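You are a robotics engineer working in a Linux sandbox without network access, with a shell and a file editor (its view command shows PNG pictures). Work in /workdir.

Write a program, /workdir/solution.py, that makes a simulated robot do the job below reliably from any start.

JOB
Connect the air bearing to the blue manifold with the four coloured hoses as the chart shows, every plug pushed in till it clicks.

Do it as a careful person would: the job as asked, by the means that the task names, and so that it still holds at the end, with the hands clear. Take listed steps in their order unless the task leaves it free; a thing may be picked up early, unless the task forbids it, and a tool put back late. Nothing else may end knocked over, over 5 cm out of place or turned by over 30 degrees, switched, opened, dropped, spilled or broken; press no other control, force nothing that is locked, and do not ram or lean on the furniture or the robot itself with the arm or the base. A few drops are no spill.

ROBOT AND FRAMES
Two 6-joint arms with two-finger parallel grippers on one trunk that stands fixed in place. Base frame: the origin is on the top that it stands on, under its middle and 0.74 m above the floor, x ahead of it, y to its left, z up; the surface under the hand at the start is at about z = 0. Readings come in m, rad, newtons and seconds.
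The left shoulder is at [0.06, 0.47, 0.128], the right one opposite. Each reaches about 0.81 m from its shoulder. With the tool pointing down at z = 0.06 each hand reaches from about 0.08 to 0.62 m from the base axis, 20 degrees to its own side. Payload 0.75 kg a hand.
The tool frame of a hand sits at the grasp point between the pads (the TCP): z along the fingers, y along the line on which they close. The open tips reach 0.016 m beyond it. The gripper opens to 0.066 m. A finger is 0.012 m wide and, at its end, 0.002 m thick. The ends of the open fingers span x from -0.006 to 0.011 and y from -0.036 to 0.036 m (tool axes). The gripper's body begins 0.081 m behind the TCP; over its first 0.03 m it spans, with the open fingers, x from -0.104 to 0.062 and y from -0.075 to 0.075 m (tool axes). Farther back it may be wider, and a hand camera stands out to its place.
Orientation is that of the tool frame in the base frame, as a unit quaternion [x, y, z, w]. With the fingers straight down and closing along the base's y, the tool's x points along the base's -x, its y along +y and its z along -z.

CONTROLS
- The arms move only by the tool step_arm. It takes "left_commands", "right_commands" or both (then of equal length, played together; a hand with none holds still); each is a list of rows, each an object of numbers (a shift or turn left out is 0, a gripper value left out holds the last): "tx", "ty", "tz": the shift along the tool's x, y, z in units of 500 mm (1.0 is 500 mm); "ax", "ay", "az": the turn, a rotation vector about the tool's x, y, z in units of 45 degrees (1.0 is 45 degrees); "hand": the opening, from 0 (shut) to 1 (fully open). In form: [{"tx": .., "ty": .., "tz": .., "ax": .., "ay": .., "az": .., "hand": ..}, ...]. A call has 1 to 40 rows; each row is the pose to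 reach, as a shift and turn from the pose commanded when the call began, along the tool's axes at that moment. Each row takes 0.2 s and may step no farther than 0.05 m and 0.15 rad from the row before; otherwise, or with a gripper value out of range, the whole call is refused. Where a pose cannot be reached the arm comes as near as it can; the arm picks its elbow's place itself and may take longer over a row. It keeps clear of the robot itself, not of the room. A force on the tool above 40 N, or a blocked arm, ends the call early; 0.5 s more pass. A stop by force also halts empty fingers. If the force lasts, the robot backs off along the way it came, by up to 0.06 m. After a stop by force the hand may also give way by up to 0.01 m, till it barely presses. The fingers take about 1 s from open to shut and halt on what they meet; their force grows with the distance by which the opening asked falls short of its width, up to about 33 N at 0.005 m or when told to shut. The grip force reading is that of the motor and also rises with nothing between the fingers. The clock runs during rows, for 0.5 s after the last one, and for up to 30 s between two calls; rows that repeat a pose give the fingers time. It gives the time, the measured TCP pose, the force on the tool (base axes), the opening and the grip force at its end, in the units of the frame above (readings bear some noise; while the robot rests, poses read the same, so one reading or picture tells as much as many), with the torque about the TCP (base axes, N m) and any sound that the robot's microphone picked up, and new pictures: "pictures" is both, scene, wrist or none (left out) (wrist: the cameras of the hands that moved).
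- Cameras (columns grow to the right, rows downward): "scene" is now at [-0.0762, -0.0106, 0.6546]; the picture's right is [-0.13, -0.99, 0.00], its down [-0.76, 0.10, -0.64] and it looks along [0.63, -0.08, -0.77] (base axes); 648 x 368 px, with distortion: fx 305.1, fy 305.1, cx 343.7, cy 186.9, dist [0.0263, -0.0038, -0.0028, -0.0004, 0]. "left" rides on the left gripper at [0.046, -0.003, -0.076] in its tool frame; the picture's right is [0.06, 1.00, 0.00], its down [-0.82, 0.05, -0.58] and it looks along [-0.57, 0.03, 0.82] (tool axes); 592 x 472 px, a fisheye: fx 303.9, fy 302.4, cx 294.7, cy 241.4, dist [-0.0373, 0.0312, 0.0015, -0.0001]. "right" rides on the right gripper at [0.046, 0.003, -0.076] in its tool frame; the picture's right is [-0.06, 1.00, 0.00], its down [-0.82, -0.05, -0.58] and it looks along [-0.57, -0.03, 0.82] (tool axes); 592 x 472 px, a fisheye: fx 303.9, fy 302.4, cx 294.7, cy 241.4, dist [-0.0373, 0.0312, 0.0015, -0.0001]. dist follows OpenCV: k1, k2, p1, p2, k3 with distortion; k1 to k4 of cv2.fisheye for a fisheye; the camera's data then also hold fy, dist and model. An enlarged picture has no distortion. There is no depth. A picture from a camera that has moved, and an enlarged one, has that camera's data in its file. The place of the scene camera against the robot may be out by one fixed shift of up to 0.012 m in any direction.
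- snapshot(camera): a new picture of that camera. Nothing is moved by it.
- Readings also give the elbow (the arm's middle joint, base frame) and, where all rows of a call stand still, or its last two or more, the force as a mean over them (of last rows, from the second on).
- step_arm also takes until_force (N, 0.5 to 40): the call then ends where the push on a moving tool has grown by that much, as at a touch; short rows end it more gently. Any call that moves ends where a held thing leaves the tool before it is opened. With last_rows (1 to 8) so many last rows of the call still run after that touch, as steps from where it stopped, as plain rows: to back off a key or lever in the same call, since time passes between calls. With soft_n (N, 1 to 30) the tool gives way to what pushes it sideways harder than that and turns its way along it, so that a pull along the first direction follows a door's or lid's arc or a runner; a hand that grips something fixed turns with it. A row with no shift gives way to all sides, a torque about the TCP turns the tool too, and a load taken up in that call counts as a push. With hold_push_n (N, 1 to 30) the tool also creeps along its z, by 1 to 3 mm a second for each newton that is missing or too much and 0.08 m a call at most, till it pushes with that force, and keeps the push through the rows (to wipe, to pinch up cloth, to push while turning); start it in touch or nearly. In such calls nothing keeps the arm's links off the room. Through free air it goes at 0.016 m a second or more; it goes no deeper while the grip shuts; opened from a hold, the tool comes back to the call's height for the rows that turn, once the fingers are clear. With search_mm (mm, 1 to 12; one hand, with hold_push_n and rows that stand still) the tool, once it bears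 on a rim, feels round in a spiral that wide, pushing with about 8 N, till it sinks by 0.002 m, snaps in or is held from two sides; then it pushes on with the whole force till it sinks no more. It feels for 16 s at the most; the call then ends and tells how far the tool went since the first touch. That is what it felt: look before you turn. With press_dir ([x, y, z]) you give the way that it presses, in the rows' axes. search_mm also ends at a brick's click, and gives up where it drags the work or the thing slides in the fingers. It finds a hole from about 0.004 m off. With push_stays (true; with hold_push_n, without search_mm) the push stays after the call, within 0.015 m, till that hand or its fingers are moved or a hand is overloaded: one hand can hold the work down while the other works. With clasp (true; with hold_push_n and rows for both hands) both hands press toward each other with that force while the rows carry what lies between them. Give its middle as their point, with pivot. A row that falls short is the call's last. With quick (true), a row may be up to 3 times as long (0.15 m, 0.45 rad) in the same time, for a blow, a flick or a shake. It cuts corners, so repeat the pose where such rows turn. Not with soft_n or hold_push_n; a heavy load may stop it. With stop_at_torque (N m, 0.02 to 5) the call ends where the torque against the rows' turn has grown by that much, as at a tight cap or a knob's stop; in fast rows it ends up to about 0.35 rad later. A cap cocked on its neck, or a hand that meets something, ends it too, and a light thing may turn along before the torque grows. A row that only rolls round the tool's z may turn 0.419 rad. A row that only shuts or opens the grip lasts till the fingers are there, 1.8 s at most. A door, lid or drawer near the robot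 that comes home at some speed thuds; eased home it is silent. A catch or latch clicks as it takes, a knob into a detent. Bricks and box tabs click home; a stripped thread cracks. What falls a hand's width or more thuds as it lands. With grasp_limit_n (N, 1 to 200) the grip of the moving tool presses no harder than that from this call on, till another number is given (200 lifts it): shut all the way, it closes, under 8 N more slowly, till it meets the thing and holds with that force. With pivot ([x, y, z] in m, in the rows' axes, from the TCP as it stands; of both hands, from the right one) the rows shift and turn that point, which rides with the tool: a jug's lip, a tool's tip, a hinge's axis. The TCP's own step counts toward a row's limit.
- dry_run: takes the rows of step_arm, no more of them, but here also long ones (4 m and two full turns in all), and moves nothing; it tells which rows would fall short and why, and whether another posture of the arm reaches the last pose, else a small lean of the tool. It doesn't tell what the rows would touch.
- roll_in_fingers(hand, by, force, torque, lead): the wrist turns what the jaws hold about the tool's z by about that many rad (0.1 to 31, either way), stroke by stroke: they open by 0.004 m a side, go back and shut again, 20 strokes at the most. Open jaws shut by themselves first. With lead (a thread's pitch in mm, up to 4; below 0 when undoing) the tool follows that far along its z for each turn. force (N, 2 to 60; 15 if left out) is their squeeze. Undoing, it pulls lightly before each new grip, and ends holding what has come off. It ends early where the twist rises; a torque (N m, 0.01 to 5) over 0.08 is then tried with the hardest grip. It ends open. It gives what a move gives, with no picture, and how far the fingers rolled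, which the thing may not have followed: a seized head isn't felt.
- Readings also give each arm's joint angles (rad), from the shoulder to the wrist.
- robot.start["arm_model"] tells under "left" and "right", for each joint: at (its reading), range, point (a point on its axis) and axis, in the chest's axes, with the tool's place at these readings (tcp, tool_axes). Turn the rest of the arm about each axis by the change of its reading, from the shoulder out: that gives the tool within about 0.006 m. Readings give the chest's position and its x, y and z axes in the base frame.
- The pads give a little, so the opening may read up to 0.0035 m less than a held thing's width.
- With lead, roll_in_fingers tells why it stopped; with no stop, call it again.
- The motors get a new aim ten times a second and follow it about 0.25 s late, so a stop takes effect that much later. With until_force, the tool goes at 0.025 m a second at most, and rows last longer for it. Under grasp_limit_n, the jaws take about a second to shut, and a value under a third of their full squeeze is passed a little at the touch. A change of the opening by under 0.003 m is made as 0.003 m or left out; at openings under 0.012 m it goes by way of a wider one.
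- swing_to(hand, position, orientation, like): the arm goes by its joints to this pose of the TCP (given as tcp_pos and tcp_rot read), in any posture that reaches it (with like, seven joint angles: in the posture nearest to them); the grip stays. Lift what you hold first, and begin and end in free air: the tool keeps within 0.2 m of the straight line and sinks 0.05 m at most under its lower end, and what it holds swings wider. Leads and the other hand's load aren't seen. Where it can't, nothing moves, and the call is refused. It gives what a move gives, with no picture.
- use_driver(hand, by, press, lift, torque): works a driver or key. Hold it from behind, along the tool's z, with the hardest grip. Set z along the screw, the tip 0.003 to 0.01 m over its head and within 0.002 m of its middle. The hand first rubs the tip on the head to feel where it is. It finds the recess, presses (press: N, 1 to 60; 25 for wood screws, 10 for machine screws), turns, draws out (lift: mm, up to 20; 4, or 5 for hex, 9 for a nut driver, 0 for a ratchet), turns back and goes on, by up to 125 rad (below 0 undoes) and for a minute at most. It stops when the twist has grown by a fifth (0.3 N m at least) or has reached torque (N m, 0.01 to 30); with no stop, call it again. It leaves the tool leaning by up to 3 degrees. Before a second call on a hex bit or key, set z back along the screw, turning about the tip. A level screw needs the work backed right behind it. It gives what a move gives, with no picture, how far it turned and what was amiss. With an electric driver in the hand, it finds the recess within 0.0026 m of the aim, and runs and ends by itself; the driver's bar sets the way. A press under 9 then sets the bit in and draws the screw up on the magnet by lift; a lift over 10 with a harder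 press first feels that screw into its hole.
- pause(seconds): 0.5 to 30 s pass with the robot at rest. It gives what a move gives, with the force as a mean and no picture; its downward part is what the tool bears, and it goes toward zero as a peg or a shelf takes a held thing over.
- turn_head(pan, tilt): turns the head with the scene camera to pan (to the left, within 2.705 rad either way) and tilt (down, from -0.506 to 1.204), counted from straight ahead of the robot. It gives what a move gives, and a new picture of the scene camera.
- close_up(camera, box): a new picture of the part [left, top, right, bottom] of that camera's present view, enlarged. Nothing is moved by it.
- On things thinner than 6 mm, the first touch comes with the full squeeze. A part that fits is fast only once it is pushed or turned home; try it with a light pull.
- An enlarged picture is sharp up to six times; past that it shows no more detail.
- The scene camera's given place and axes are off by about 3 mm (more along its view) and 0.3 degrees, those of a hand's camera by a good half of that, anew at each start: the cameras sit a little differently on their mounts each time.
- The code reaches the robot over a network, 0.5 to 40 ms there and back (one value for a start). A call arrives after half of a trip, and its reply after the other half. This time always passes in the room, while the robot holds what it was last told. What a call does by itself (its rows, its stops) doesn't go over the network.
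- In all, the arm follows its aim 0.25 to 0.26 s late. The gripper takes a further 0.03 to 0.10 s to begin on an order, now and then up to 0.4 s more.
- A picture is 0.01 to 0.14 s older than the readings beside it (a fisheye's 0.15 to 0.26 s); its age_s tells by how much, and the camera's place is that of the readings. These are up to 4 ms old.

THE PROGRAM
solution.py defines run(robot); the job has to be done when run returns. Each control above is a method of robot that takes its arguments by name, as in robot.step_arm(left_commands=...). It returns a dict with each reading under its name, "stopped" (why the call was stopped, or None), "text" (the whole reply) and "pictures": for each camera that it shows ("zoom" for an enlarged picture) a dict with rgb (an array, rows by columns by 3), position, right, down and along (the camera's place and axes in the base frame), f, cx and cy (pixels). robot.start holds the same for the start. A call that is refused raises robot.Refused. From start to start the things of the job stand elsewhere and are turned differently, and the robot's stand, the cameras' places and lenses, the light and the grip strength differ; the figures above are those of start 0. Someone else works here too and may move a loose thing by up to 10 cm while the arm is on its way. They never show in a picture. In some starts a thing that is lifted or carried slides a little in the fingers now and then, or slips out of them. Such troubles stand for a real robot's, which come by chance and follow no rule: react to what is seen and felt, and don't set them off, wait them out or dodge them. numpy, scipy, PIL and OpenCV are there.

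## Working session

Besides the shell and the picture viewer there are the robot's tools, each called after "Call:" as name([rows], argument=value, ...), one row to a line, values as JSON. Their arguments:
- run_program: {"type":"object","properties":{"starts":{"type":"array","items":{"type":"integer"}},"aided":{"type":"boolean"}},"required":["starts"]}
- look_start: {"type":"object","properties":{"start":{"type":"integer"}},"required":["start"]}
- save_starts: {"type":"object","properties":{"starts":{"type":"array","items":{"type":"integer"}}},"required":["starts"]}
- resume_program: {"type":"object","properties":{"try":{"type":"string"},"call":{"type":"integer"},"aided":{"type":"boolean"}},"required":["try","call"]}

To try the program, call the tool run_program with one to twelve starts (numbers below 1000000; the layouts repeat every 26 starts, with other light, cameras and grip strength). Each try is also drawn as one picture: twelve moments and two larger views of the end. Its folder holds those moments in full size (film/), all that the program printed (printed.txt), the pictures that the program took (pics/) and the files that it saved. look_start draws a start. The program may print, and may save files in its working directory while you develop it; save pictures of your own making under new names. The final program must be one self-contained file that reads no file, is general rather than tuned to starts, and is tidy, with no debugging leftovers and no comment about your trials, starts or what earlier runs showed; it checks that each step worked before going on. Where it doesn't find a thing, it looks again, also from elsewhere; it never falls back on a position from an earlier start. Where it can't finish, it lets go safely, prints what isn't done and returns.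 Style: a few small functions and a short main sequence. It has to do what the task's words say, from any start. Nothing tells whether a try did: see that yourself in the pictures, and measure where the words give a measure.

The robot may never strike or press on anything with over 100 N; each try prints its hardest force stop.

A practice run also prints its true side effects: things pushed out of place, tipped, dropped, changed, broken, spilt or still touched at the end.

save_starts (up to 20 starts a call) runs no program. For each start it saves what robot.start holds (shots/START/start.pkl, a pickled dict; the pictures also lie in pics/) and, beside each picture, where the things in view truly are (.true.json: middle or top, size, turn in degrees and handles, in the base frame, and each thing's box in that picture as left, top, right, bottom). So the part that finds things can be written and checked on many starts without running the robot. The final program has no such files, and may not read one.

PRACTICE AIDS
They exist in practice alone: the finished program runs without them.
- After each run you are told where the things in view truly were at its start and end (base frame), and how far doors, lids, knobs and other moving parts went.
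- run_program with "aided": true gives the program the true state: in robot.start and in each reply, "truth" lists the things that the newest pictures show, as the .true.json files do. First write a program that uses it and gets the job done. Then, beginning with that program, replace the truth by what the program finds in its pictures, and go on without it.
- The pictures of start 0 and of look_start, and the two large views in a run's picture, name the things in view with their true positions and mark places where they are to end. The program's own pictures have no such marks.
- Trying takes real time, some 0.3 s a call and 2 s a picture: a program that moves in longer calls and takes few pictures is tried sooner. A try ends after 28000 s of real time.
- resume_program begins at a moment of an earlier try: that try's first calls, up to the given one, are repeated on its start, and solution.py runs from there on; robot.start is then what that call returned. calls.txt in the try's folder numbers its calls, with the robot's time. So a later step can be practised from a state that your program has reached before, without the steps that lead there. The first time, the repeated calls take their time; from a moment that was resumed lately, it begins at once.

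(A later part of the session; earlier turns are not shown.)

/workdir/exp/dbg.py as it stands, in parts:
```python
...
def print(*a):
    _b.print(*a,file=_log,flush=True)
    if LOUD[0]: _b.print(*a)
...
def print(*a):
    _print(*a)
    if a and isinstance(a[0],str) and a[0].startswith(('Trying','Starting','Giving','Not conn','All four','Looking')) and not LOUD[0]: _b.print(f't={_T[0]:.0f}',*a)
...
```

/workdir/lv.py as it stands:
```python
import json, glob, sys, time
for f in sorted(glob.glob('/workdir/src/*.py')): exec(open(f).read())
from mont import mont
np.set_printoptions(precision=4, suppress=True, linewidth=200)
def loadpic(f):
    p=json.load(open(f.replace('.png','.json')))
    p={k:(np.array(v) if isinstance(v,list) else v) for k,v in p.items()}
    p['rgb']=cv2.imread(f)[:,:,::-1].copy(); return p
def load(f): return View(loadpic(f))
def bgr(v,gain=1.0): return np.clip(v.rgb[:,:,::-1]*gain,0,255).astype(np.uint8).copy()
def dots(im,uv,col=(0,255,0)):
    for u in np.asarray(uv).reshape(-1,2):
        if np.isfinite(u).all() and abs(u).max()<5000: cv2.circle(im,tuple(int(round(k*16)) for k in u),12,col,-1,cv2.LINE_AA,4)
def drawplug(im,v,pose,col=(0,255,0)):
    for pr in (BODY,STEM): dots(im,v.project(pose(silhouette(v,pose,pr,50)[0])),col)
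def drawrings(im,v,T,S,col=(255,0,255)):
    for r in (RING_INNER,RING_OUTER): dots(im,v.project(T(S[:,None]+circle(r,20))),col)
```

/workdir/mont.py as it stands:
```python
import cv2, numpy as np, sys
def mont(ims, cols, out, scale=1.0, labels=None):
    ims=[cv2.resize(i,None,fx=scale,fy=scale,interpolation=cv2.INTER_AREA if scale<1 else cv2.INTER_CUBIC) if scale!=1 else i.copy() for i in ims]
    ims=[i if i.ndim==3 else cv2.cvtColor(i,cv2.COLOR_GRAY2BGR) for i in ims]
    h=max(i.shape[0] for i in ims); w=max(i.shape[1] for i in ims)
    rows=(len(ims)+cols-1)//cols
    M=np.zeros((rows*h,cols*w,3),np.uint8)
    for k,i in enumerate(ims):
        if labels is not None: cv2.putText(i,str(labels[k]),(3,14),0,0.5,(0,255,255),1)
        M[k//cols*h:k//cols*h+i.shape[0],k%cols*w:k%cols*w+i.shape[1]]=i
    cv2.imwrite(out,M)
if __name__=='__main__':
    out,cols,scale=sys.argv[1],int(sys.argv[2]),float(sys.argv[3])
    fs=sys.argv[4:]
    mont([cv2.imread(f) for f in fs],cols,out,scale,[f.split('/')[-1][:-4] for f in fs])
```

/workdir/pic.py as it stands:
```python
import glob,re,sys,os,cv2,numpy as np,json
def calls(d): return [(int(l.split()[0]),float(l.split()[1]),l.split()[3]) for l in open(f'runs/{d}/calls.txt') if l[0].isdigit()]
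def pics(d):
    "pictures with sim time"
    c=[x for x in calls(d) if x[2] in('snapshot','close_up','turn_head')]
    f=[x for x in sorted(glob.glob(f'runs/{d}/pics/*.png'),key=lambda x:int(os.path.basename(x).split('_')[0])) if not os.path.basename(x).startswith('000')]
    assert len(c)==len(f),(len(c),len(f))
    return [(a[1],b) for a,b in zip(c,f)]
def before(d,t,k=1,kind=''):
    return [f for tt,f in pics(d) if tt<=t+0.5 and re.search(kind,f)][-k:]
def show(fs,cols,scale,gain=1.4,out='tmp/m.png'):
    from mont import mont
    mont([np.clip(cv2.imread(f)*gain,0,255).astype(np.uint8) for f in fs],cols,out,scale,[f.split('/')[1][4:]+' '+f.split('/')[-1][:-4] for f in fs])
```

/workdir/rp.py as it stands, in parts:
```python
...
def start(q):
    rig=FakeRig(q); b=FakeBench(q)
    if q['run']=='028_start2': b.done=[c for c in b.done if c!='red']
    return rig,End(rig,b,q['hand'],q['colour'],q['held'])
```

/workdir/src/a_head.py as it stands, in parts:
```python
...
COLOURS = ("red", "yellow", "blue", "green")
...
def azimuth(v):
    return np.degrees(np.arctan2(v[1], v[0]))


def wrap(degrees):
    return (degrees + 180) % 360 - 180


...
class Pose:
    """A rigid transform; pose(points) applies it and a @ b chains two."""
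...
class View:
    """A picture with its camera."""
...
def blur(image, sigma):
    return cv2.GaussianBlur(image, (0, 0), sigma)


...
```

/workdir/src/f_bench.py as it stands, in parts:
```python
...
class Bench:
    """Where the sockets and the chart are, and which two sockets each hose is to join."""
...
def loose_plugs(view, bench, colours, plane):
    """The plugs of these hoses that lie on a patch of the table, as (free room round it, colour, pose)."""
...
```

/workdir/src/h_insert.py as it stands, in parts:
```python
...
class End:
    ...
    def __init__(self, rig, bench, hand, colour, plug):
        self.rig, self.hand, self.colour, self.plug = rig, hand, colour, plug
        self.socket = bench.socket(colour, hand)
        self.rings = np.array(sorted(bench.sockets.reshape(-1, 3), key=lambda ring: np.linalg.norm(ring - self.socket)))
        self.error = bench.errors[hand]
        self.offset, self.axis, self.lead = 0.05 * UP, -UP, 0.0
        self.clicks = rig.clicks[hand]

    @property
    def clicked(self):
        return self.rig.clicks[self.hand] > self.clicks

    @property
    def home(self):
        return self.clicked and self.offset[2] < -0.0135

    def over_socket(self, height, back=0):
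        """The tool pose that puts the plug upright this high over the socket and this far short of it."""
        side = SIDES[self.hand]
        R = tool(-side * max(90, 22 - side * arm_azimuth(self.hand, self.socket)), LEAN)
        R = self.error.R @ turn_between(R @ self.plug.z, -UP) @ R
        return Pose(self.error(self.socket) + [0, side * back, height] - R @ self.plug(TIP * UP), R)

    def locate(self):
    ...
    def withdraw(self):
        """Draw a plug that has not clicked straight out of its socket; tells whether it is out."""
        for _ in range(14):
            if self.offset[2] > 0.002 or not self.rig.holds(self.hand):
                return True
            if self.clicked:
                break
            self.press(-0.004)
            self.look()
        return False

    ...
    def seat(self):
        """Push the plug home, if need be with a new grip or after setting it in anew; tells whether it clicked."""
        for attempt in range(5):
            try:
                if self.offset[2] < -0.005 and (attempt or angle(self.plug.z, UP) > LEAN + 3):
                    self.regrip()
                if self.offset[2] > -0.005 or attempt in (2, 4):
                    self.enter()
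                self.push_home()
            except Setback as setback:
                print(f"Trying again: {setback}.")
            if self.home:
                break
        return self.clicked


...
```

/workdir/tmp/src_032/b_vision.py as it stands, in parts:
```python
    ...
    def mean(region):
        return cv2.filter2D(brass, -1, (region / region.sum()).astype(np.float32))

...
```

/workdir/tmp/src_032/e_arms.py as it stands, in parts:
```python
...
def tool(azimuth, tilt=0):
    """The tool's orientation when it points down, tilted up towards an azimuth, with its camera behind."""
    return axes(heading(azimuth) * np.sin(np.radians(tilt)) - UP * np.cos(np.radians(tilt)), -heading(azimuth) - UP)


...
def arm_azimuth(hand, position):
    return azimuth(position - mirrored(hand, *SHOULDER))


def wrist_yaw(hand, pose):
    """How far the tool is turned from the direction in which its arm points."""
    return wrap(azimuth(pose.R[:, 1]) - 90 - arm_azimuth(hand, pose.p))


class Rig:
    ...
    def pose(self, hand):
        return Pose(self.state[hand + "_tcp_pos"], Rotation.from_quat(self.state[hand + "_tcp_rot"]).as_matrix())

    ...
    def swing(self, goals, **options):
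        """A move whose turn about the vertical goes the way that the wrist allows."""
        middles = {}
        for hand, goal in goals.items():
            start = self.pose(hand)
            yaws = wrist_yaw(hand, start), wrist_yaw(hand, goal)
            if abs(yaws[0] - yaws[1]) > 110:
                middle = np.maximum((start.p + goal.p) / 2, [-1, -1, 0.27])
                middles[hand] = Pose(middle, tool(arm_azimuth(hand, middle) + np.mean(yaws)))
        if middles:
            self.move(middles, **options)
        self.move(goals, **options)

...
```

Call:
run_program(starts=[27,26,44,1051,1022,1054,1006,1010,1014,1036], aided=true)

```text
start 27: the program ran to its end; ended at 5 s after 7 calls; force stops 0; side effects: none; picture: runs/040_start27/film.png
truly, at the start (base frame, m): blue test hose middle [0.467, 0.248, 0.004]; blue hose plug middle [0.402, 0.181, 0.008], turned 146.0 degrees; blue hose plug middle [0.457, 0.15, 0.008], turned 150.0 degrees; yellow test hose middle [0.288, -0.36, 0.004]; yellow hose plug middle [0.292, -0.263, 0.008], turned 155.0 degrees; yellow hose plug middle [0.351, -0.287, 0.008], turned -17.0 degrees; red test hose middle [0.151, 0.172, 0.004]; red hose plug middle [0.15, 0.076, 0.008], turned 19.0 degrees; red hose plug middle [0.21, 0.096, 0.008], turned -163.0 degrees; green test hose middle [0.476, -0.362, 0.004]; green hose plug middle [0.45, -0.268, 0.008], turned 172.0 degrees; green hose plug middle [0.514, -0.273, 0.008], turned 169.0 degrees; hose chart middle [0.635, 0.073, 0.133], turned -80.0 degrees
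truly, at the end (base frame, m): blue test hose middle [0.467, 0.248, 0.004]; blue hose plug middle [0.402, 0.181, 0.008], turned 146.0 degrees; blue hose plug middle [0.457, 0.15, 0.008], turned 150.0 degrees; yellow test hose middle [0.288, -0.36, 0.004]; yellow hose plug middle [0.292, -0.263, 0.008], turned 155.0 degrees; yellow hose plug middle [0.351, -0.287, 0.008], turned -17.0 degrees; red test hose middle [0.151, 0.172, 0.004]; red hose plug middle [0.15, 0.076, 0.008], turned 19.0 degrees; red hose plug middle [0.21, 0.096, 0.008], turned -163.0 degrees; green test hose middle [0.476, -0.362, 0.004]; green hose plug middle [0.45, -0.268, 0.008], turned 172.0 degrees; green hose plug middle [0.514, -0.273, 0.008], turned 169.0 degrees

start 26: the program ran to its end; ended at 5 s after 7 calls; force stops 0; side effects: none; picture: runs/040_start26/film.png
truly, at the start (base frame, m): blue test hose middle [0.381, 0.255, 0.006]; blue hose plug middle [0.427, 0.173, 0.008], turned 36.0 degrees; blue hose plug middle [0.459, 0.204, 0.008], turned 37.0 degrees; yellow test hose middle [0.245, -0.347, 0.004]; yellow hose plug middle [0.189, -0.268, 0.008], turned -167.0 degrees; yellow hose plug middle [0.251, -0.25, 0.008], turned 20.0 degrees; red test hose middle [0.312, 0.272, 0.006]; red hose plug middle [0.251, 0.196, 0.008], turned 161.0 degrees; red hose plug middle [0.317, 0.174, 0.008], turned 164.0 degrees; green test hose middle [0.389, -0.305, 0.004]; green hose plug middle [0.372, -0.209, 0.008], turned 161.0 degrees; green hose plug middle [0.436, -0.22, 0.008], turned 163.0 degrees; hose chart middle [0.617, -0.01, 0.133], turned -88.0 degrees
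truly, at the end (base frame, m): blue test hose middle [0.381, 0.255, 0.006]; blue hose plug middle [0.427, 0.173, 0.008], turned 36.0 degrees; blue hose plug middle [0.459, 0.204, 0.008], turned 37.0 degrees; yellow test hose middle [0.245, -0.347, 0.004]; yellow hose plug middle [0.189, -0.268, 0.008], turned -167.0 degrees; yellow hose plug middle [0.251, -0.25, 0.008], turned 20.0 degrees; red test hose middle [0.312, 0.272, 0.006]; red hose plug middle [0.251, 0.196, 0.008], turned 161.0 degrees; red hose plug middle [0.317, 0.174, 0.008], turned 164.0 degrees; green test hose middle [0.389, -0.305, 0.004]; green hose plug middle [0.372, -0.209, 0.008], turned 161.0 degrees; green hose plug middle [0.436, -0.22, 0.008], turned 163.0 degrees

start 44: the program ran to its end; ended at 5 s after 7 calls; force stops 0; side effects: none; picture: runs/040_start44/film.png
truly, at the start (base frame, m): blue test hose middle [0.298, 0.245, 0.004]; blue hose plug middle [0.329, 0.15, 0.008], turned -145.0 degrees; blue hose plug middle [0.388, 0.203, 0.008], turned -136.0 degrees; yellow test hose middle [0.232, -0.392, 0.004]; yellow hose plug middle [0.187, -0.306, 0.008], turned -175.0 degrees; yellow hose plug middle [0.251, -0.297, 0.008], turned 12.0 degrees; red test hose middle [0.215, 0.306, 0.009]; red hose plug middle [0.193, 0.226, 0.01], turned -169.0 degrees; red hose plug middle [0.219, 0.217, 0.008], turned 177.0 degrees; green test hose middle [0.475, -0.33, 0.004]; green hose plug middle [0.437, -0.24, 0.008], turned 180.0 degrees; green hose plug middle [0.501, -0.236, 0.008], turned 176.0 degrees; hose chart middle [0.586, 0.092, 0.133], turned -98.0 degrees
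truly, at the end (base frame, m): blue test hose middle [0.298, 0.245, 0.004]; blue hose plug middle [0.329, 0.15, 0.008], turned -145.0 degrees; blue hose plug middle [0.388, 0.203, 0.008], turned -136.0 degrees; yellow test hose middle [0.232, -0.392, 0.004]; yellow hose plug middle [0.187, -0.306, 0.008], turned -175.0 degrees; yellow hose plug middle [0.251, -0.297, 0.008], turned 12.0 degrees; red test hose middle [0.215, 0.306, 0.009]; red hose plug middle [0.193, 0.226, 0.01], turned -169.0 degrees; red hose plug middle [0.219, 0.217, 0.008], turned 177.0 degrees; green test hose middle [0.475, -0.33, 0.004]; green hose plug middle [0.437, -0.24, 0.008], turned 180.0 degrees; green hose plug middle [0.501, -0.236, 0.008], turned 176.0 degrees

start 1051: the program ran to its end; ended at 5 s after 7 calls; force stops 0; side effects: none; picture: runs/040_start1051/film.png
truly, at the start (base frame, m): blue test hose middle [0.44, 0.139, 0.004]; blue hose plug middle [0.394, 0.055, 0.008], turned 158.0 degrees; blue hose plug middle [0.457, 0.044, 0.008], turned 169.0 degrees; yellow test hose middle [0.242, -0.508, 0.004]; yellow hose plug middle [0.257, -0.413, 0.008], turned 149.0 degrees; yellow hose plug middle [0.313, -0.443, 0.008], turned -24.0 degrees; red test hose middle [0.256, 0.121, 0.004]; red hose plug middle [0.254, 0.024, 0.008], turned 19.0 degrees; red hose plug middle [0.315, 0.044, 0.008], turned -163.0 degrees; green test hose middle [0.437, -0.512, 0.004]; green hose plug middle [0.425, -0.416, 0.008], turned 164.0 degrees; green hose plug middle [0.487, -0.429, 0.008], turned 161.0 degrees
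truly, at the end (base frame, m): blue test hose middle [0.44, 0.139, 0.004]; blue hose plug middle [0.394, 0.055, 0.008], turned 158.0 degrees; blue hose plug middle [0.457, 0.044, 0.008], turned 169.0 degrees; yellow test hose middle [0.242, -0.508, 0.004]; yellow hose plug middle [0.257, -0.413, 0.008], turned 149.0 degrees; yellow hose plug middle [0.313, -0.443, 0.008], turned -24.0 degrees; red test hose middle [0.256, 0.121, 0.004]; red hose plug middle [0.254, 0.024, 0.008], turned 19.0 degrees; red hose plug middle [0.315, 0.044, 0.008], turned -163.0 degrees; green test hose middle [0.437, -0.512, 0.004]; green hose plug middle [0.425, -0.416, 0.008], turned 164.0 degrees; green hose plug middle [0.487, -0.429, 0.008], turned 161.0 degrees

start 1022: the program ran to its end; ended at 5 s after 7 calls; force stops 0; side effects: none; picture: runs/040_start1022/film.png
truly, at the start (base frame, m): blue test hose middle [0.369, 0.256, 0.004]; blue hose plug middle [0.3, 0.188, 0.008], turned 142.0 degrees; blue hose plug middle [0.358, 0.16, 0.008], turned 153.0 degrees; yellow test hose middle [0.115, -0.3, 0.004]; yellow hose plug middle [0.081, -0.21, 0.008], turned 178.0 degrees; yellow hose plug middle [0.144, -0.208, 0.008], turned 6.0 degrees; red test hose middle [0.22, 0.053, 0.027]; red hose plug middle [0.128, 0.029, 0.008], turned -37.0 degrees; red hose plug middle [0.18, -0.013, 0.008], turned -28.0 degrees; green test hose middle [0.349, -0.361, 0.004]; green hose plug middle [0.32, -0.268, 0.008], turned 174.0 degrees; green hose plug middle [0.384, -0.27, 0.008], turned 171.0 degrees; hose chart middle [0.529, -0.03, 0.133], turned -92.0 degrees
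truly, at the end (base frame, m): blue test hose middle [0.369, 0.256, 0.004]; blue hose plug middle [0.3, 0.188, 0.008], turned 142.0 degrees; blue hose plug middle [0.358, 0.16, 0.008], turned 153.0 degrees; yellow test hose middle [0.115, -0.3, 0.004]; yellow hose plug middle [0.081, -0.21, 0.008], turned 178.0 degrees; yellow hose plug middle [0.144, -0.208, 0.008], turned 6.0 degrees; red test hose middle [0.22, 0.053, 0.027]; red hose plug middle [0.128, 0.029, 0.008], turned -37.0 degrees; red hose plug middle [0.18, -0.013, 0.008], turned -28.0 degrees; green test hose middle [0.349, -0.361, 0.004]; green hose plug middle [0.32, -0.268, 0.008], turned 174.0 degrees; green hose plug middle [0.384, -0.27, 0.008], turned 171.0 degrees

start 1054: the program ran to its end; ended at 5 s after 7 calls; force stops 0; side effects: none; picture: runs/040_start1054/film.png
truly, at the start (base frame, m): blue test hose middle [0.4, 0.342, 0.004]; blue hose plug middle [0.358, 0.254, 0.008], turned 161.0 degrees; blue hose plug middle [0.422, 0.247, 0.008], turned 173.0 degrees; yellow test hose middle [0.093, -0.308, 0.004]; yellow hose plug middle [0.122, -0.216, 0.008], turned 140.0 degrees; yellow hose plug middle [0.174, -0.254, 0.008], turned -33.0 degrees; red test hose middle [0.214, 0.302, 0.004]; red hose plug middle [0.231, 0.207, 0.008], turned 30.0 degrees; red hose plug middle [0.287, 0.239, 0.008], turned -152.0 degrees; green test hose middle [0.26, -0.276, 0.004]; green hose plug middle [0.245, -0.18, 0.008], turned 166.0 degrees; green hose plug middle [0.308, -0.192, 0.008], turned 163.0 degrees; hose chart middle [0.479, -0.041, 0.133], turned -85.0 degrees
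truly, at the end (base frame, m): blue test hose middle [0.4, 0.342, 0.004]; blue hose plug middle [0.358, 0.254, 0.008], turned 161.0 degrees; blue hose plug middle [0.422, 0.247, 0.008], turned 173.0 degrees; yellow test hose middle [0.093, -0.308, 0.004]; yellow hose plug middle [0.122, -0.216, 0.008], turned 140.0 degrees; yellow hose plug middle [0.174, -0.254, 0.008], turned -33.0 degrees; red test hose middle [0.214, 0.302, 0.004]; red hose plug middle [0.231, 0.207, 0.008], turned 30.0 degrees; red hose plug middle [0.287, 0.239, 0.008], turned -152.0 degrees; green test hose middle [0.26, -0.276, 0.004]; green hose plug middle [0.245, -0.18, 0.008], turned 166.0 degrees; green hose plug middle [0.308, -0.192, 0.008], turned 163.0 degrees

start 1006: the program ran to its end; ended at 5 s after 7 calls; force stops 0; side effects: none; picture: runs/040_start1006/film.png
truly, at the start (base frame, m): blue test hose middle [0.298, 0.245, 0.004]; blue hose plug middle [0.329, 0.15, 0.008], turned -145.0 degrees; blue hose plug middle [0.388, 0.203, 0.008], turned -136.0 degrees; yellow test hose middle [0.232, -0.392, 0.004]; yellow hose plug middle [0.187, -0.306, 0.008], turned -175.0 degrees; yellow hose plug middle [0.251, -0.297, 0.008], turned 12.0 degrees; red test hose middle [0.216, 0.306, 0.009]; red hose plug middle [0.193, 0.226, 0.01], turned -169.0 degrees; red hose plug middle [0.219, 0.217, 0.008], turned 177.0 degrees; green test hose middle [0.474, -0.33, 0.004]; green hose plug middle [0.437, -0.24, 0.008], turned 180.0 degrees; green hose plug middle [0.501, -0.237, 0.008], turned 176.0 degrees; hose chart middle [0.586, 0.092, 0.133], turned -98.0 degrees
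truly, at the end (base frame, m): blue test hose middle [0.298, 0.245, 0.004]; blue hose plug middle [0.329, 0.15, 0.008], turned -145.0 degrees; blue hose plug middle [0.388, 0.203, 0.008], turned -136.0 degrees; yellow test hose middle [0.232, -0.392, 0.004]; yellow hose plug middle [0.187, -0.306, 0.008], turned -175.0 degrees; yellow hose plug middle [0.251, -0.297, 0.008], turned 12.0 degrees; red test hose middle [0.216, 0.306, 0.009]; red hose plug middle [0.193, 0.226, 0.01], turned -169.0 degrees; red hose plug middle [0.219, 0.217, 0.008], turned 177.0 degrees; green test hose middle [0.474, -0.33, 0.004]; green hose plug middle [0.437, -0.24, 0.008], turned 180.0 degrees; green hose plug middle [0.501, -0.237, 0.008], turned 176.0 degrees

start 1010: the program ran to its end; ended at 5 s after 7 calls; force stops 0; side effects: none; picture: runs/040_start1010/film.png
truly, at the start (base frame, m): blue test hose middle [0.336, 0.239, 0.004]; blue hose plug middle [0.354, 0.144, 0.008], turned -163.0 degrees; blue hose plug middle [0.409, 0.176, 0.008], turned -151.0 degrees; yellow test hose middle [0.064, -0.267, 0.004]; yellow hose plug middle [0.085, -0.173, 0.008], turned 145.0 degrees; yellow hose plug middle [0.14, -0.207, 0.008], turned -22.0 degrees; red test hose middle [0.181, 0.292, 0.004]; red hose plug middle [0.167, 0.196, 0.008], turned 11.0 degrees; red hose plug middle [0.23, 0.208, 0.008], turned -171.0 degrees; green test hose middle [0.269, -0.358, 0.004]; green hose plug middle [0.299, -0.266, 0.008], turned 139.0 degrees; green hose plug middle [0.35, -0.305, 0.008], turned 136.0 degrees; hose chart middle [0.516, -0.096, 0.133], turned -89.0 degrees
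truly, at the end (base frame, m): blue test hose middle [0.336, 0.239, 0.004]; blue hose plug middle [0.354, 0.144, 0.008], turned -163.0 degrees; blue hose plug middle [0.409, 0.176, 0.008], turned -151.0 degrees; yellow test hose middle [0.064, -0.267, 0.004]; yellow hose plug middle [0.085, -0.173, 0.008], turned 145.0 degrees; yellow hose plug middle [0.14, -0.207, 0.008], turned -22.0 degrees; red test hose middle [0.181, 0.292, 0.004]; red hose plug middle [0.167, 0.196, 0.008], turned 11.0 degrees; red hose plug middle [0.23, 0.208, 0.008], turned -171.0 degrees; green test hose middle [0.269, -0.358, 0.004]; green hose plug middle [0.299, -0.266, 0.008], turned 139.0 degrees; green hose plug middle [0.35, -0.305, 0.008], turned 136.0 degrees

start 1014: the program ran to its end; ended at 5 s after 7 calls; force stops 0; side effects: none; picture: runs/040_start1014/film.png
truly, at the start (base frame, m): blue test hose middle [0.381, 0.255, 0.006]; blue hose plug middle [0.427, 0.172, 0.008], turned 36.0 degrees; blue hose plug middle [0.459, 0.204, 0.008], turned 37.0 degrees; yellow test hose middle [0.245, -0.347, 0.004]; yellow hose plug middle [0.189, -0.268, 0.008], turned -167.0 degrees; yellow hose plug middle [0.251, -0.25, 0.008], turned 20.0 degrees; red test hose middle [0.312, 0.272, 0.006]; red hose plug middle [0.251, 0.196, 0.008], turned 161.0 degrees; red hose plug middle [0.317, 0.174, 0.008], turned 164.0 degrees; green test hose middle [0.389, -0.305, 0.004]; green hose plug middle [0.372, -0.21, 0.008], turned 161.0 degrees; green hose plug middle [0.435, -0.22, 0.008], turned 163.0 degrees; hose chart middle [0.617, -0.01, 0.133], turned -88.0 degrees
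truly, at the end (base frame, m): blue test hose middle [0.381, 0.255, 0.006]; blue hose plug middle [0.427, 0.172, 0.008], turned 36.0 degrees; blue hose plug middle [0.459, 0.204, 0.008], turned 37.0 degrees; yellow test hose middle [0.245, -0.347, 0.004]; yellow hose plug middle [0.189, -0.268, 0.008], turned -167.0 degrees; yellow hose plug middle [0.251, -0.25, 0.008], turned 20.0 degrees; red test hose middle [0.312, 0.272, 0.006]; red hose plug middle [0.251, 0.196, 0.008], turned 161.0 degrees; red hose plug middle [0.317, 0.174, 0.008], turned 164.0 degrees; green test hose middle [0.389, -0.305, 0.004]; green hose plug middle [0.372, -0.21, 0.008], turned 161.0 degrees; green hose plug middle [0.435, -0.22, 0.008], turned 163.0 degrees

start 1036: the program ran to its end; ended at 5 s after 7 calls; force stops 0; side effects: none; picture: runs/040_start1036/film.png
truly, at the start (base frame, m): blue test hose middle [0.336, 0.239, 0.004]; blue hose plug middle [0.354, 0.144, 0.008], turned -163.0 degrees; blue hose plug middle [0.409, 0.175, 0.008], turned -151.0 degrees; yellow test hose middle [0.064, -0.267, 0.004]; yellow hose plug middle [0.085, -0.173, 0.008], turned 145.0 degrees; yellow hose plug middle [0.14, -0.207, 0.008], turned -23.0 degrees; red test hose middle [0.181, 0.292, 0.004]; red hose plug middle [0.167, 0.196, 0.008], turned 11.0 degrees; red hose plug middle [0.23, 0.208, 0.008], turned -171.0 degrees; green test hose middle [0.269, -0.358, 0.004]; green hose plug middle [0.299, -0.266, 0.008], turned 139.0 degrees; green hose plug middle [0.35, -0.305, 0.008], turned 136.0 degrees; hose chart middle [0.516, -0.096, 0.133], turned -89.0 degrees
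truly, at the end (base frame, m): blue test hose middle [0.336, 0.239, 0.004]; blue hose plug middle [0.354, 0.144, 0.008], turned -163.0 degrees; blue hose plug middle [0.409, 0.175, 0.008], turned -151.0 degrees; yellow test hose middle [0.064, -0.267, 0.004]; yellow hose plug middle [0.085, -0.173, 0.008], turned 145.0 degrees; yellow hose plug middle [0.14, -0.207, 0.008], turned -23.0 degrees; red test hose middle [0.181, 0.292, 0.004]; red hose plug middle [0.167, 0.196, 0.008], turned 11.0 degrees; red hose plug middle [0.23, 0.208, 0.008], turned -171.0 degrees; green test hose middle [0.269, -0.358, 0.004]; green hose plug middle [0.299, -0.266, 0.008], turned 139.0 degrees; green hose plug middle [0.35, -0.305, 0.008], turned 136.0 degrees
```

```bash
cd /workdir && cat > t28.py <<'E'
from lv import *
from pic import pics
import sys
def degrade(p,sig,gain,noise,seed=0):
    im=p['rgb'].astype(np.float32)
    if sig: im=blur(im,sig)
    im=im*gain+np.random.default_rng(seed).normal(0,noise,im.shape)
    return dict(p,rgb=np.clip(im,0,255).astype(np.uint8))
class R:
    def __init__(s,d,deg): s.f=iter([f for _,f in pics(d)]); s.deg=deg
    def call(s,*a,**k): return {'pictures':{'scene':degrade(loadpic(next(s.f)),*s.deg)}}
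    def zoom(s,*a): return View(degrade(loadpic(next(s.f)),*s.deg))
def one(a):
    d,deg=a; r=R(d,deg)
    try: b=Bench(r,0,0)
    except Setback as e: return f'{d[9:]}:{str(e)[4:12]}!'
    ok=b.plan=={'red': (2, 0), 'yellow': (1, 3), 'blue': (0, 1), 'green': (3, 2)}
    P=[(c,p) for side in (1,-1) for _,c,p in loose_plugs(r.zoom(),b,list(COLOURS),Pose([0.29,0.27*side-0.03,0.008]))]
    return f"{d[9:]}:{'ok' if ok else 'WRONG'} "+''.join(str(sum(c==k for c,_ in P)) for k in COLOURS)
if __name__=='__main__':
    from multiprocessing import Pool
    D=[d[5:] for d in sorted(glob.glob('runs/040_*'))]
    for deg in ((0,1,0),(0.8,0.8,2),(1.2,0.65,3),(0,1.4,3)):
        print(deg,' | '.join(Pool(2).map(one,[(d,deg) for d in D])))
E
python3 t28.py; python3 -c "
from pic import *
show([pics('040_start%d'%s)[1][1] for s in (27,26,1022,1054,1006,1010)],3,0.7,gain=1)"
```

```text
(0, 1, 0) 1006:ok 2222 | 1010:ok 2222 | 1014:ok 2222 | 1022:ok 3222 | 1036:ok 2222 | 1051:ok 2222 | 1054:ok 2222 | 26:ok 2222 | 27:ok 2222 | 44:ok 2222
(0.8, 0.8, 2) 1006:ok 1222 | 1010:ok 2222 | 1014:ok 2222 | 1022:ok 3222 | 1036:ok 2222 | 1051:ok 2222 | 1054:ok 2222 | 26:ok 2222 | 27:ok 2222 | 44:ok 1222
(1.2, 0.65, 3) 1006:ok 1222 | 1010:ok 2221 | 1014:ok 2222 | 1022:ok 3222 | 1036:ok 2222 | 1051:ok 2222 | 1054:ok 2222 | 26:ok 2221 | 27:ok 2222 | 44:ok 1222
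(0, 1.4, 3) 1006:ok 2222 | 1010:ok 2222 | 1014:ok 2222 | 1022:ok 3222 | 1036:ok 2222 | 1051:ok 2222 | 1054:ok 2222 | 26:ok 2222 | 27:ok 2222 | 44:ok 2222
```

View /workdir/tmp/m.png

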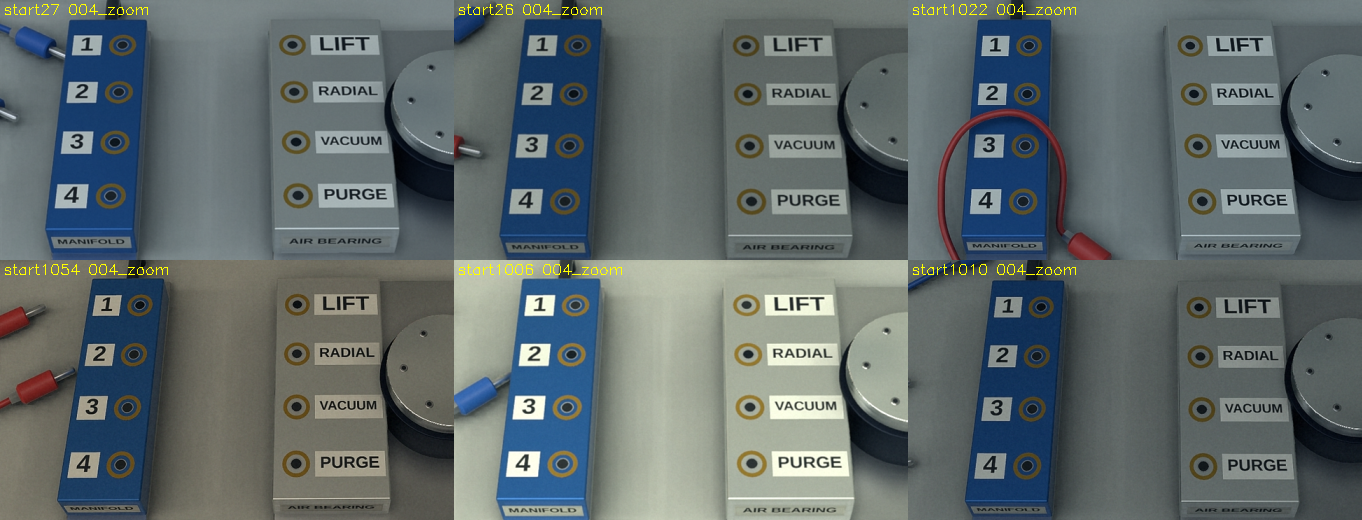

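```bash
cd /workdir && python3 - <<'E'
def sub(f,a,b):
    s=open(f).read(); assert s.count(a)==1,(f,a,s.count(a)); open(f,'w').write(s.replace(a,b))
f='src/h_insert.py'
sub(f,'''    @property
    def clicked(self):
        return self.rig.clicks[self.hand] > self.clicks

    @property
    def home(self):
        return self.clicked and self.offset[2] < -0.0135
''','''    @property
    def home(self):
        """Whether the plug was heard to click or is seen to sit past its catch."""
        return self.rig.clicks[self.hand] > self.clicks or self.offset[2] < -0.0155
''')
sub(f,'''            if self.clicked:
                break
''','''            if self.home or self.offset[2] < -0.0138:
                break
''')
sub(f,'''            if self.home:
                break
        return self.clicked
''','''            if self.home:
                return True
        return False
''')
E
grep -B26 "fingers missed" runs/035_start43/log.txt | grep -v "fit_plug\|^pic" | cut -c1-180; python3 -c "
from pic import *
show(before('035_start43',142,3)+before('035_start70',34,2)+before('035_start70',58,2,'left|right')[:1],3,0.7,gain=1.2)"; for d in runs/035_start*; do python3 plog.py ${d#runs/} | grep "held:" | grep -o "[lr]\[L[0-9]* a[-0-9]* r[-0-9]* z[-0-9]* NO\]" | grep -v "L[89][0-9]" | uniq | tr '\n' ' '; echo -n "$(grep -c regrip $d/log.txt) regrips"; echo " "$d; done
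```

```text
    find_plug [ 0.081 -0.18  -0.001] [ 0.582  0.813 -0.005] moved [-0. -1.  2.]
   >> step_arm ['right hand out of reach, approached as far as the arm can: row 1 (row 1: joint 6 at its end (1 is at the shoulder); short by 0.029 m and 0.087 rad)']
t=137.5 r [ 0.127 -0.225  0.169] err [ 46.1 -45.2 140.6] 25.7° F [-0.4, 1.3, 4.5] op 0.0276 q [-0.01  1.35  3.06]
    find_plug [ 0.081 -0.18  -0.003] [0.587 0.81  0.005] moved [ 0.  0. -2.]
   >> step_arm ['right hand out of reach, approached as far as the arm can: row 1 (row 1: joint 6 at its end (1 is at the shoulder); short by 0.03 m and 0.087 rad)']
t=138.3 r [ 0.126 -0.225  0.168] err [ 45.8 -44.9 140.6] 25.6° F [-0.8, 0.3, 4.0] op 0.0276 q [-0.    1.35  3.06]
    find_plug [ 0.08  -0.18  -0.004] [0.586 0.81  0.004] moved [-1. -0. -1.]
   >> step_arm ['right hand out of reach, approached as far as the arm can: row 1 (row 1: joint 6 at its end (1 is at the shoulder); short by 0.029 m and 0.087 rad)']
t=139.1 r [ 0.127 -0.224  0.165] err [ 46.8 -44.4 139.2] 25.5° F [-0.5, 0.1, 4.6] op 0.0276 q [-0.    1.34  3.06]
    find_plug [ 0.081 -0.18  -0.002] [0.586 0.81  0.009] moved [ 1. -0.  2.]
   >> step_arm ['right hand out of reach, approached as far as the arm can: row 1 (row 1: joint 6 at its end (1 is at the shoulder); short by 0.006 m and 0.017 rad)']
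t=139.9 r [ 0.127 -0.223  0.162] err [ 46.6 -43.3 153.5] 25.0° F [-0.4, 0.1, 4.9] op 0.0276 q [0.   1.33 3.06]
   >> step_arm ['right hand out of reach, approached as far as the arm can: row 1 (row 1: joint 6 at its end (1 is at the shoulder); short by 0.007 m and 0.017 rad)']
t=140.7 r [ 0.128 -0.223  0.159] err [ 47.6 -42.9 150.4] 24.8° F [1.2, 0.8, 4.8] op 0.0276 q [0.01 1.32 3.06]
   >> step_arm ['right hand out of reach, approached as far as the arm can: row 1 (row 1: joint 6 at its end (1 is at the shoulder); short by 0.007 m and 0.017 rad)']
t=141.4 r [ 0.128 -0.222  0.157] err [ 47.7 -42.2 148.3] 24.7° F [-0.6, 0.4, 5.2] op 0.0276 q [0.01 1.31 3.06]
    grip right 0.0 26.2
    grip right 0.03 0.0
Starting over: the fingers missed the yellow plug.
r[L57 a8 r3 z5 NO] 0 regrips runs/035_start26
0 regrips runs/035_start27
2 regrips runs/035_start28
r[L45 a5 r-5 z4 NO] r[L44 a6 r-5 z4 NO] r[L44 a5 r-5 z4 NO] 2 regrips runs/035_start29
r[L46 a4 r-0 z5 NO] r[L44 a4 r-0 z4 NO] r[L47 a6 r1 z5 NO] 0 regrips runs/035_start30
r[L48 a6 r3 z5 NO] r[L52 a10 r6 z6 NO] 2 regrips runs/035_start32
r[L52 a7 r-4 z6 NO] r[L52 a6 r-4 z5 NO] r[L51 a6 r-4 z4 NO] r[L47 a5 r2 z4 NO] 2 regrips runs/035_start35
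r[L52 a9 r5 z6 NO] r[L52 a9 r5 z5 NO] l[L49 a6 r-2 z5 NO] l[L49 a6 r-1 z4 NO] l[L45 a6 r3 z5 NO] 6 regrips runs/035_start38
l[L47 a4 r-2 z4 NO] l[L47 a4 r-2 z3 NO] 2 regrips runs/035_start43
l[L53 a11 r0 z8 NO] 0 regrips runs/035_start50
2 regrips runs/035_start60
0 regrips runs/035_start70
```

View /workdir/tmp/m.png

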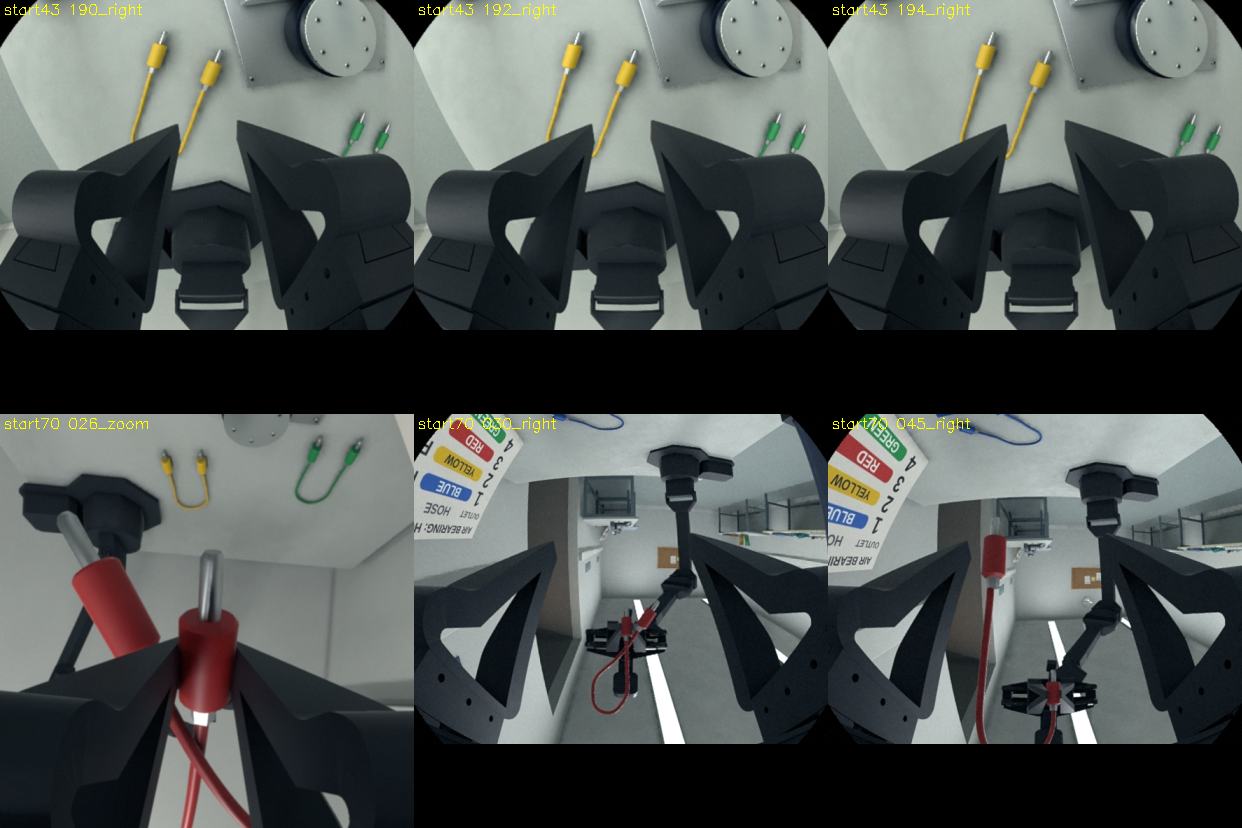

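```bash
cd /workdir && python3 - <<'E'
def sub(f,a,b):
    s=open(f).read(); assert s.count(a)==1,(f,a,s.count(a)); open(f,'w').write(s.replace(a,b))
f='src/e_arms.py'
sub(f,'''def wrist_yaw(hand, pose):
    """How far the tool is turned from the direction in which its arm points."""
    return wrap(azimuth(pose.R[:, 1]) - 90 - arm_azimuth(hand, pose.p))
''','''def tool_azimuth(hand, pose):
    """The tool's azimuth, counted on from the direction in which its arm points."""
    arm = arm_azimuth(hand, pose.p)
    return arm + wrap(azimuth(pose.R[:, 1]) - 90 - arm)
''')
sub(f,'''            yaws = wrist_yaw(hand, start), wrist_yaw(hand, goal)
            if abs(yaws[0] - yaws[1]) > 110:
                middle = np.maximum((start.p + goal.p) / 2, [-1, -1, 0.27])
                middles[hand] = Pose(middle, tool(arm_azimuth(hand, middle) + np.mean(yaws)))
''','''            first, last = tool_azimuth(hand, start), tool_azimuth(hand, goal)
            if abs(last - first) > 110:
                middles[hand] = Pose(np.maximum((start.p + goal.p) / 2, [-1, -1, 0.27]), tool((first + last) / 2))
''')
E
grep -n wrist_yaw src/*; for s in 28 29 32 35 43 60; do python3 plog.py 035_start$s | sed 's/ LOC[lr]\[[^]]*\]//g' | grep -B1 -A1 "regrip" | cut -c1-520; echo; done
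```

```text
 r t=117.7 E(6,3,-5): (-0,1,-9|-4,-2|7,6)
t=117.7 p61  regrip right
 r t=117.7 E(6,3,-5): (-0,2,-9|-4,-2|7,6) F0 (0,2,-9|-0,-1|7,5) F0 (0,1,-9|0,-1|6,5) F1 (0,1,-8|1,-1|7,6) F4 (-0,-0,-8|0,-2|5,6) F0 (0,1,-8|1,0|6,4) (0,1,-9|1,-4|7,7)
t=129.2 p68  regrip right
 r t=129.2 E(6,3,-5): (0,1,-9|2,-4|7,6) F3 (0,1,-3|1,-2|5,8) F4 (7,-3,0|1,-2|6,5) F6 (6,-2,-0|0,0|6,5) F11 (7,-2,-0|0,0|7,6) F13 (7,-2,-0|0,-0|6,6) F15 (7,-2,-0|0,0|6,5) F18 (7,-2,-1|0,0|6,6) F22 (7,-2,-1|1,1|6,5) F24 (7,-2,-1|1,0|6,5) F29 (7,-1,-1|1,1|5,5) F25 (7,-1,-1|0,0|7,6) F31 (7,-1,-1|0,0|6,5) F31 (7,-1,-1|0,-0|6,5) F29 F6 F-3 (9,-2,4|-3,-4|6,8) (-6,-2,12|-0,-0|7,8) (-1,2,6|-1,1|6,7) (2,1,5|0,1|6,8) (4,0,4|0,0|6,8) (2,-2,1|-0,-1|7,7) (-2,0,-0|0,-2|7,6) (-2,1,-0|-1,-1|7,6) (-2,-0,-0|-1,-1|7,7) (0,-1,2|-1,-1|7

 r t=259.4 E(2,3,-5): (0,-1,-9|2,-5|6,7)
t=259.4 p144  regrip right
 r t=259.4 E(2,3,-6): (0,-1,-9|2,-5|7,6) (0,-1,-9|2,-5|7,6) (-0,1,-9|-1,-2|6,6)
t=263.9 p147  regrip right
 r t=263.9 E(2,3,-5): (-0,1,-9|-1,-2|5,7) F1 (-0,1,-9|0,-2|6,5) F2 (-0,1,-9|1,-1|6,6) F3 (-0,1,-9|1,-1|6,6) F8 (-0,1,-9|0,-0|6,6) F10 (-0,1,-9|0,-1|7,6) F14 (-0,0,-9|0,-2|6,6) F13 (-0,0,-11|0,-2|6,5) F17 (-0,-1,-11|0,-1|7,6) F19 (-0,-0,-12|0,1|7,4) SNAP F16 (-0,-1,-16|1,-0|6,2) F1 (0,-2,-16|1,-2|5,2)

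 l t=94.0 E(1,1,0): (-0,-0,-10|-0,-1|6,5) F12 (-0,-1,-11|0,-1|6,4) F12 (-0,-1,-12|0,-1|6,4) F14 (0,-1,-12|1,-0|7,4) F21 (0,-1,-12|0,0|7,4) F23 (0,-1,-12|0,1|8,4) F18 (0,-2,-12|-0,-1|5,0) F21 (0,-0,-20|-0,1|5,0) F25 (0,-0,-19|0,0|5,1) F30 (0,-1,-19|-0,-0|5,2) F30 (0,-1,-19|-0,-0|5,2) F30 (0,-1,-19|-0,-0|5,2) F24 (0,-0,-19|-0,0|5,1) F31 (0,-0,-19|-0,0|6,1) F30 F5 F-6 (-0,2,-19|0,2|5,1) (-1,7,-15|-1,6|4,1)
t=123.9 p69  regrip left
 l t=123.9 E(0,1,1): (-2,6,-15|-1,5|5,1) (-2,6,-15|-2,5|5,2) (-1,5,-15|-0,4|5,2)
t=131.4 p75  regrip left F-6
 l t=134.2 E(0,1,1): (-1,5,-16|-0,4|5,2) F-12 (-1,6,-15|1,4|5,3) F-13 (-0,2,-13|2,-2|5,4) F-12 (0,-0,-7|-0,-3|7,4)

 r t=263.6 E(-2,-3,3): (0,0,-9|2,-0|5,7)
t=263.6 p139  regrip right
 r t=263.6 E(-2,-3,3): (0,1,-9|2,-1|6,7) (0,1,-9|2,-1|6,8) (0,2,-9|4,0|5,6)
t=268.8 p142  regrip right
 r t=268.8 E(-1,-3,3): (0,2,-9|4,-0|6,6) F1 (0,2,-7|2,1|5,7) F3 (0,2,-7|0,-0|6,8) F7 (0,2,-8|-0,-1|6,8) F9 (-0,2,-8|-1,-1|5,7) F10 (0,2,-10|0,0|6,7) F10 (0,2,-10|-0,-0|6,6) F18 (0,2,-10|-0,-1|6,6) F20 (0,1,-10|-1,-2|6,7) F17 (0,1,-10|0,-3|6,6) F19 (0,-0,-12|1,-1|5,5) SNAP F16 (0,-1,-15|1,1|7,2) F0 (0,-2,-15|0,-2|5,1)

 l t=258.6 E(0,-2,-2): (-0,-0,-10|-1,1|6,6)
t=258.6 p131  regrip left
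 l t=258.6 E(0,-2,-2): (-0,-0,-10|-1,1|6,6) (-0,-0,-10|-1,2|6,6) (-0,0,-9|1,2|5,6)
t=262.7 p134  regrip left
 l t=262.7 E(0,-3,-1): (-0,0,-9|1,2|6,6) F-0 (-0,1,-8|-0,2|6,6) F1 (0,0,-8|-0,-1|6,5) F1 (-0,0,-9|-0,-0|5,5) F6 (-0,1,-9|-0,3|6,6) F6 (0,2,-9|0,3|6,4) F8 (-0,2,-10|0,2|6,4) F12 (-0,-0,-10|0,-2|7,6) F15 (-0,-1,-10|-1,-3|7,6) SNAP F9 (-0,-0,-14|0,-0|7,3) F0 (0,2,-16|0,2|5,0)

 l t=362.2 E(1,-1,-4): (0,-1,-10|1,-1|6,6) F7 (0,-1,-10|1,-2|7,6) F11 (0,-1,-11|-0,-1|7,4) F12 (0,-1,-12|-0,-2|6,4) F18 (0,-2,-12|0,-2|7,5) F22 (0,-1,-12|-0,-1|7,4) F25 (0,-1,-12|-1,-0|6,4) F27 (0,-1,-12|-1,1|7,5) F26 (-0,-2,-12|-1,-0|6,4) F28 (0,-1,-12|-0,0|6,4) F28 (0,-2,-12|-1,-2|6,4) F28 (0,-1,-11|0,-3|7,3) F25 (0,-1,-11|0,-2|6,3) F31 (0,1,-11|0,2|6,3) F29 F10 F-1 (-0,2,-10|-1,4|5,4) (0,-0,-10|1,-2|6,4)
t=386.0 p209  regrip left
 l t=386.0 E(2,-2,-3): (0,-0,-10|1,-2|7,4) F0 (-0,-1,-10|0,-1|7,5) F1 (-0,-1,-9|-1,-1|7,5) F6 (-0,-1,-10|0,-2|7,4) F7 (-0,-1,-10|0,-2|7,4) F9 (-0,-2,-11|-1,-2|7,3) F12 (-0,-3,-12|-2,-2|7,2) F16 (0,0,-10|1,2|6,2) F21 (0,-0,-11|-0,1|7,5) F24 (-0,-1,-11|-1,1|7,4) SNAP F21 (0,1,-16|1,2|7,2) F-0 (0,0,-16|1,1|7,4)
 r t=406.7 E(-2,0,3): (0,1,-8|2,4|7,1)
t=406.7 p225  regrip right
 r t=406.7 E(-2,0,3): (0,1,-8|2,2|6,5) F0 (0,1,-7|1,1|6,5) F2 (0,1,-7|1,1|6,7) F3 (0,1,-9|0,1|6,6) F4 (0,1,-10|0,0|7,5) F12 (0,1,-11|0,1|6,6) F12 (0,1,-11|0,1|7,5) F18 (0,1,-12|0,1|6,4) SNAP F12 (0,0,-16|0,-1|5,2) F-0 (0,-1,-16|-0,-2|6,3)
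```

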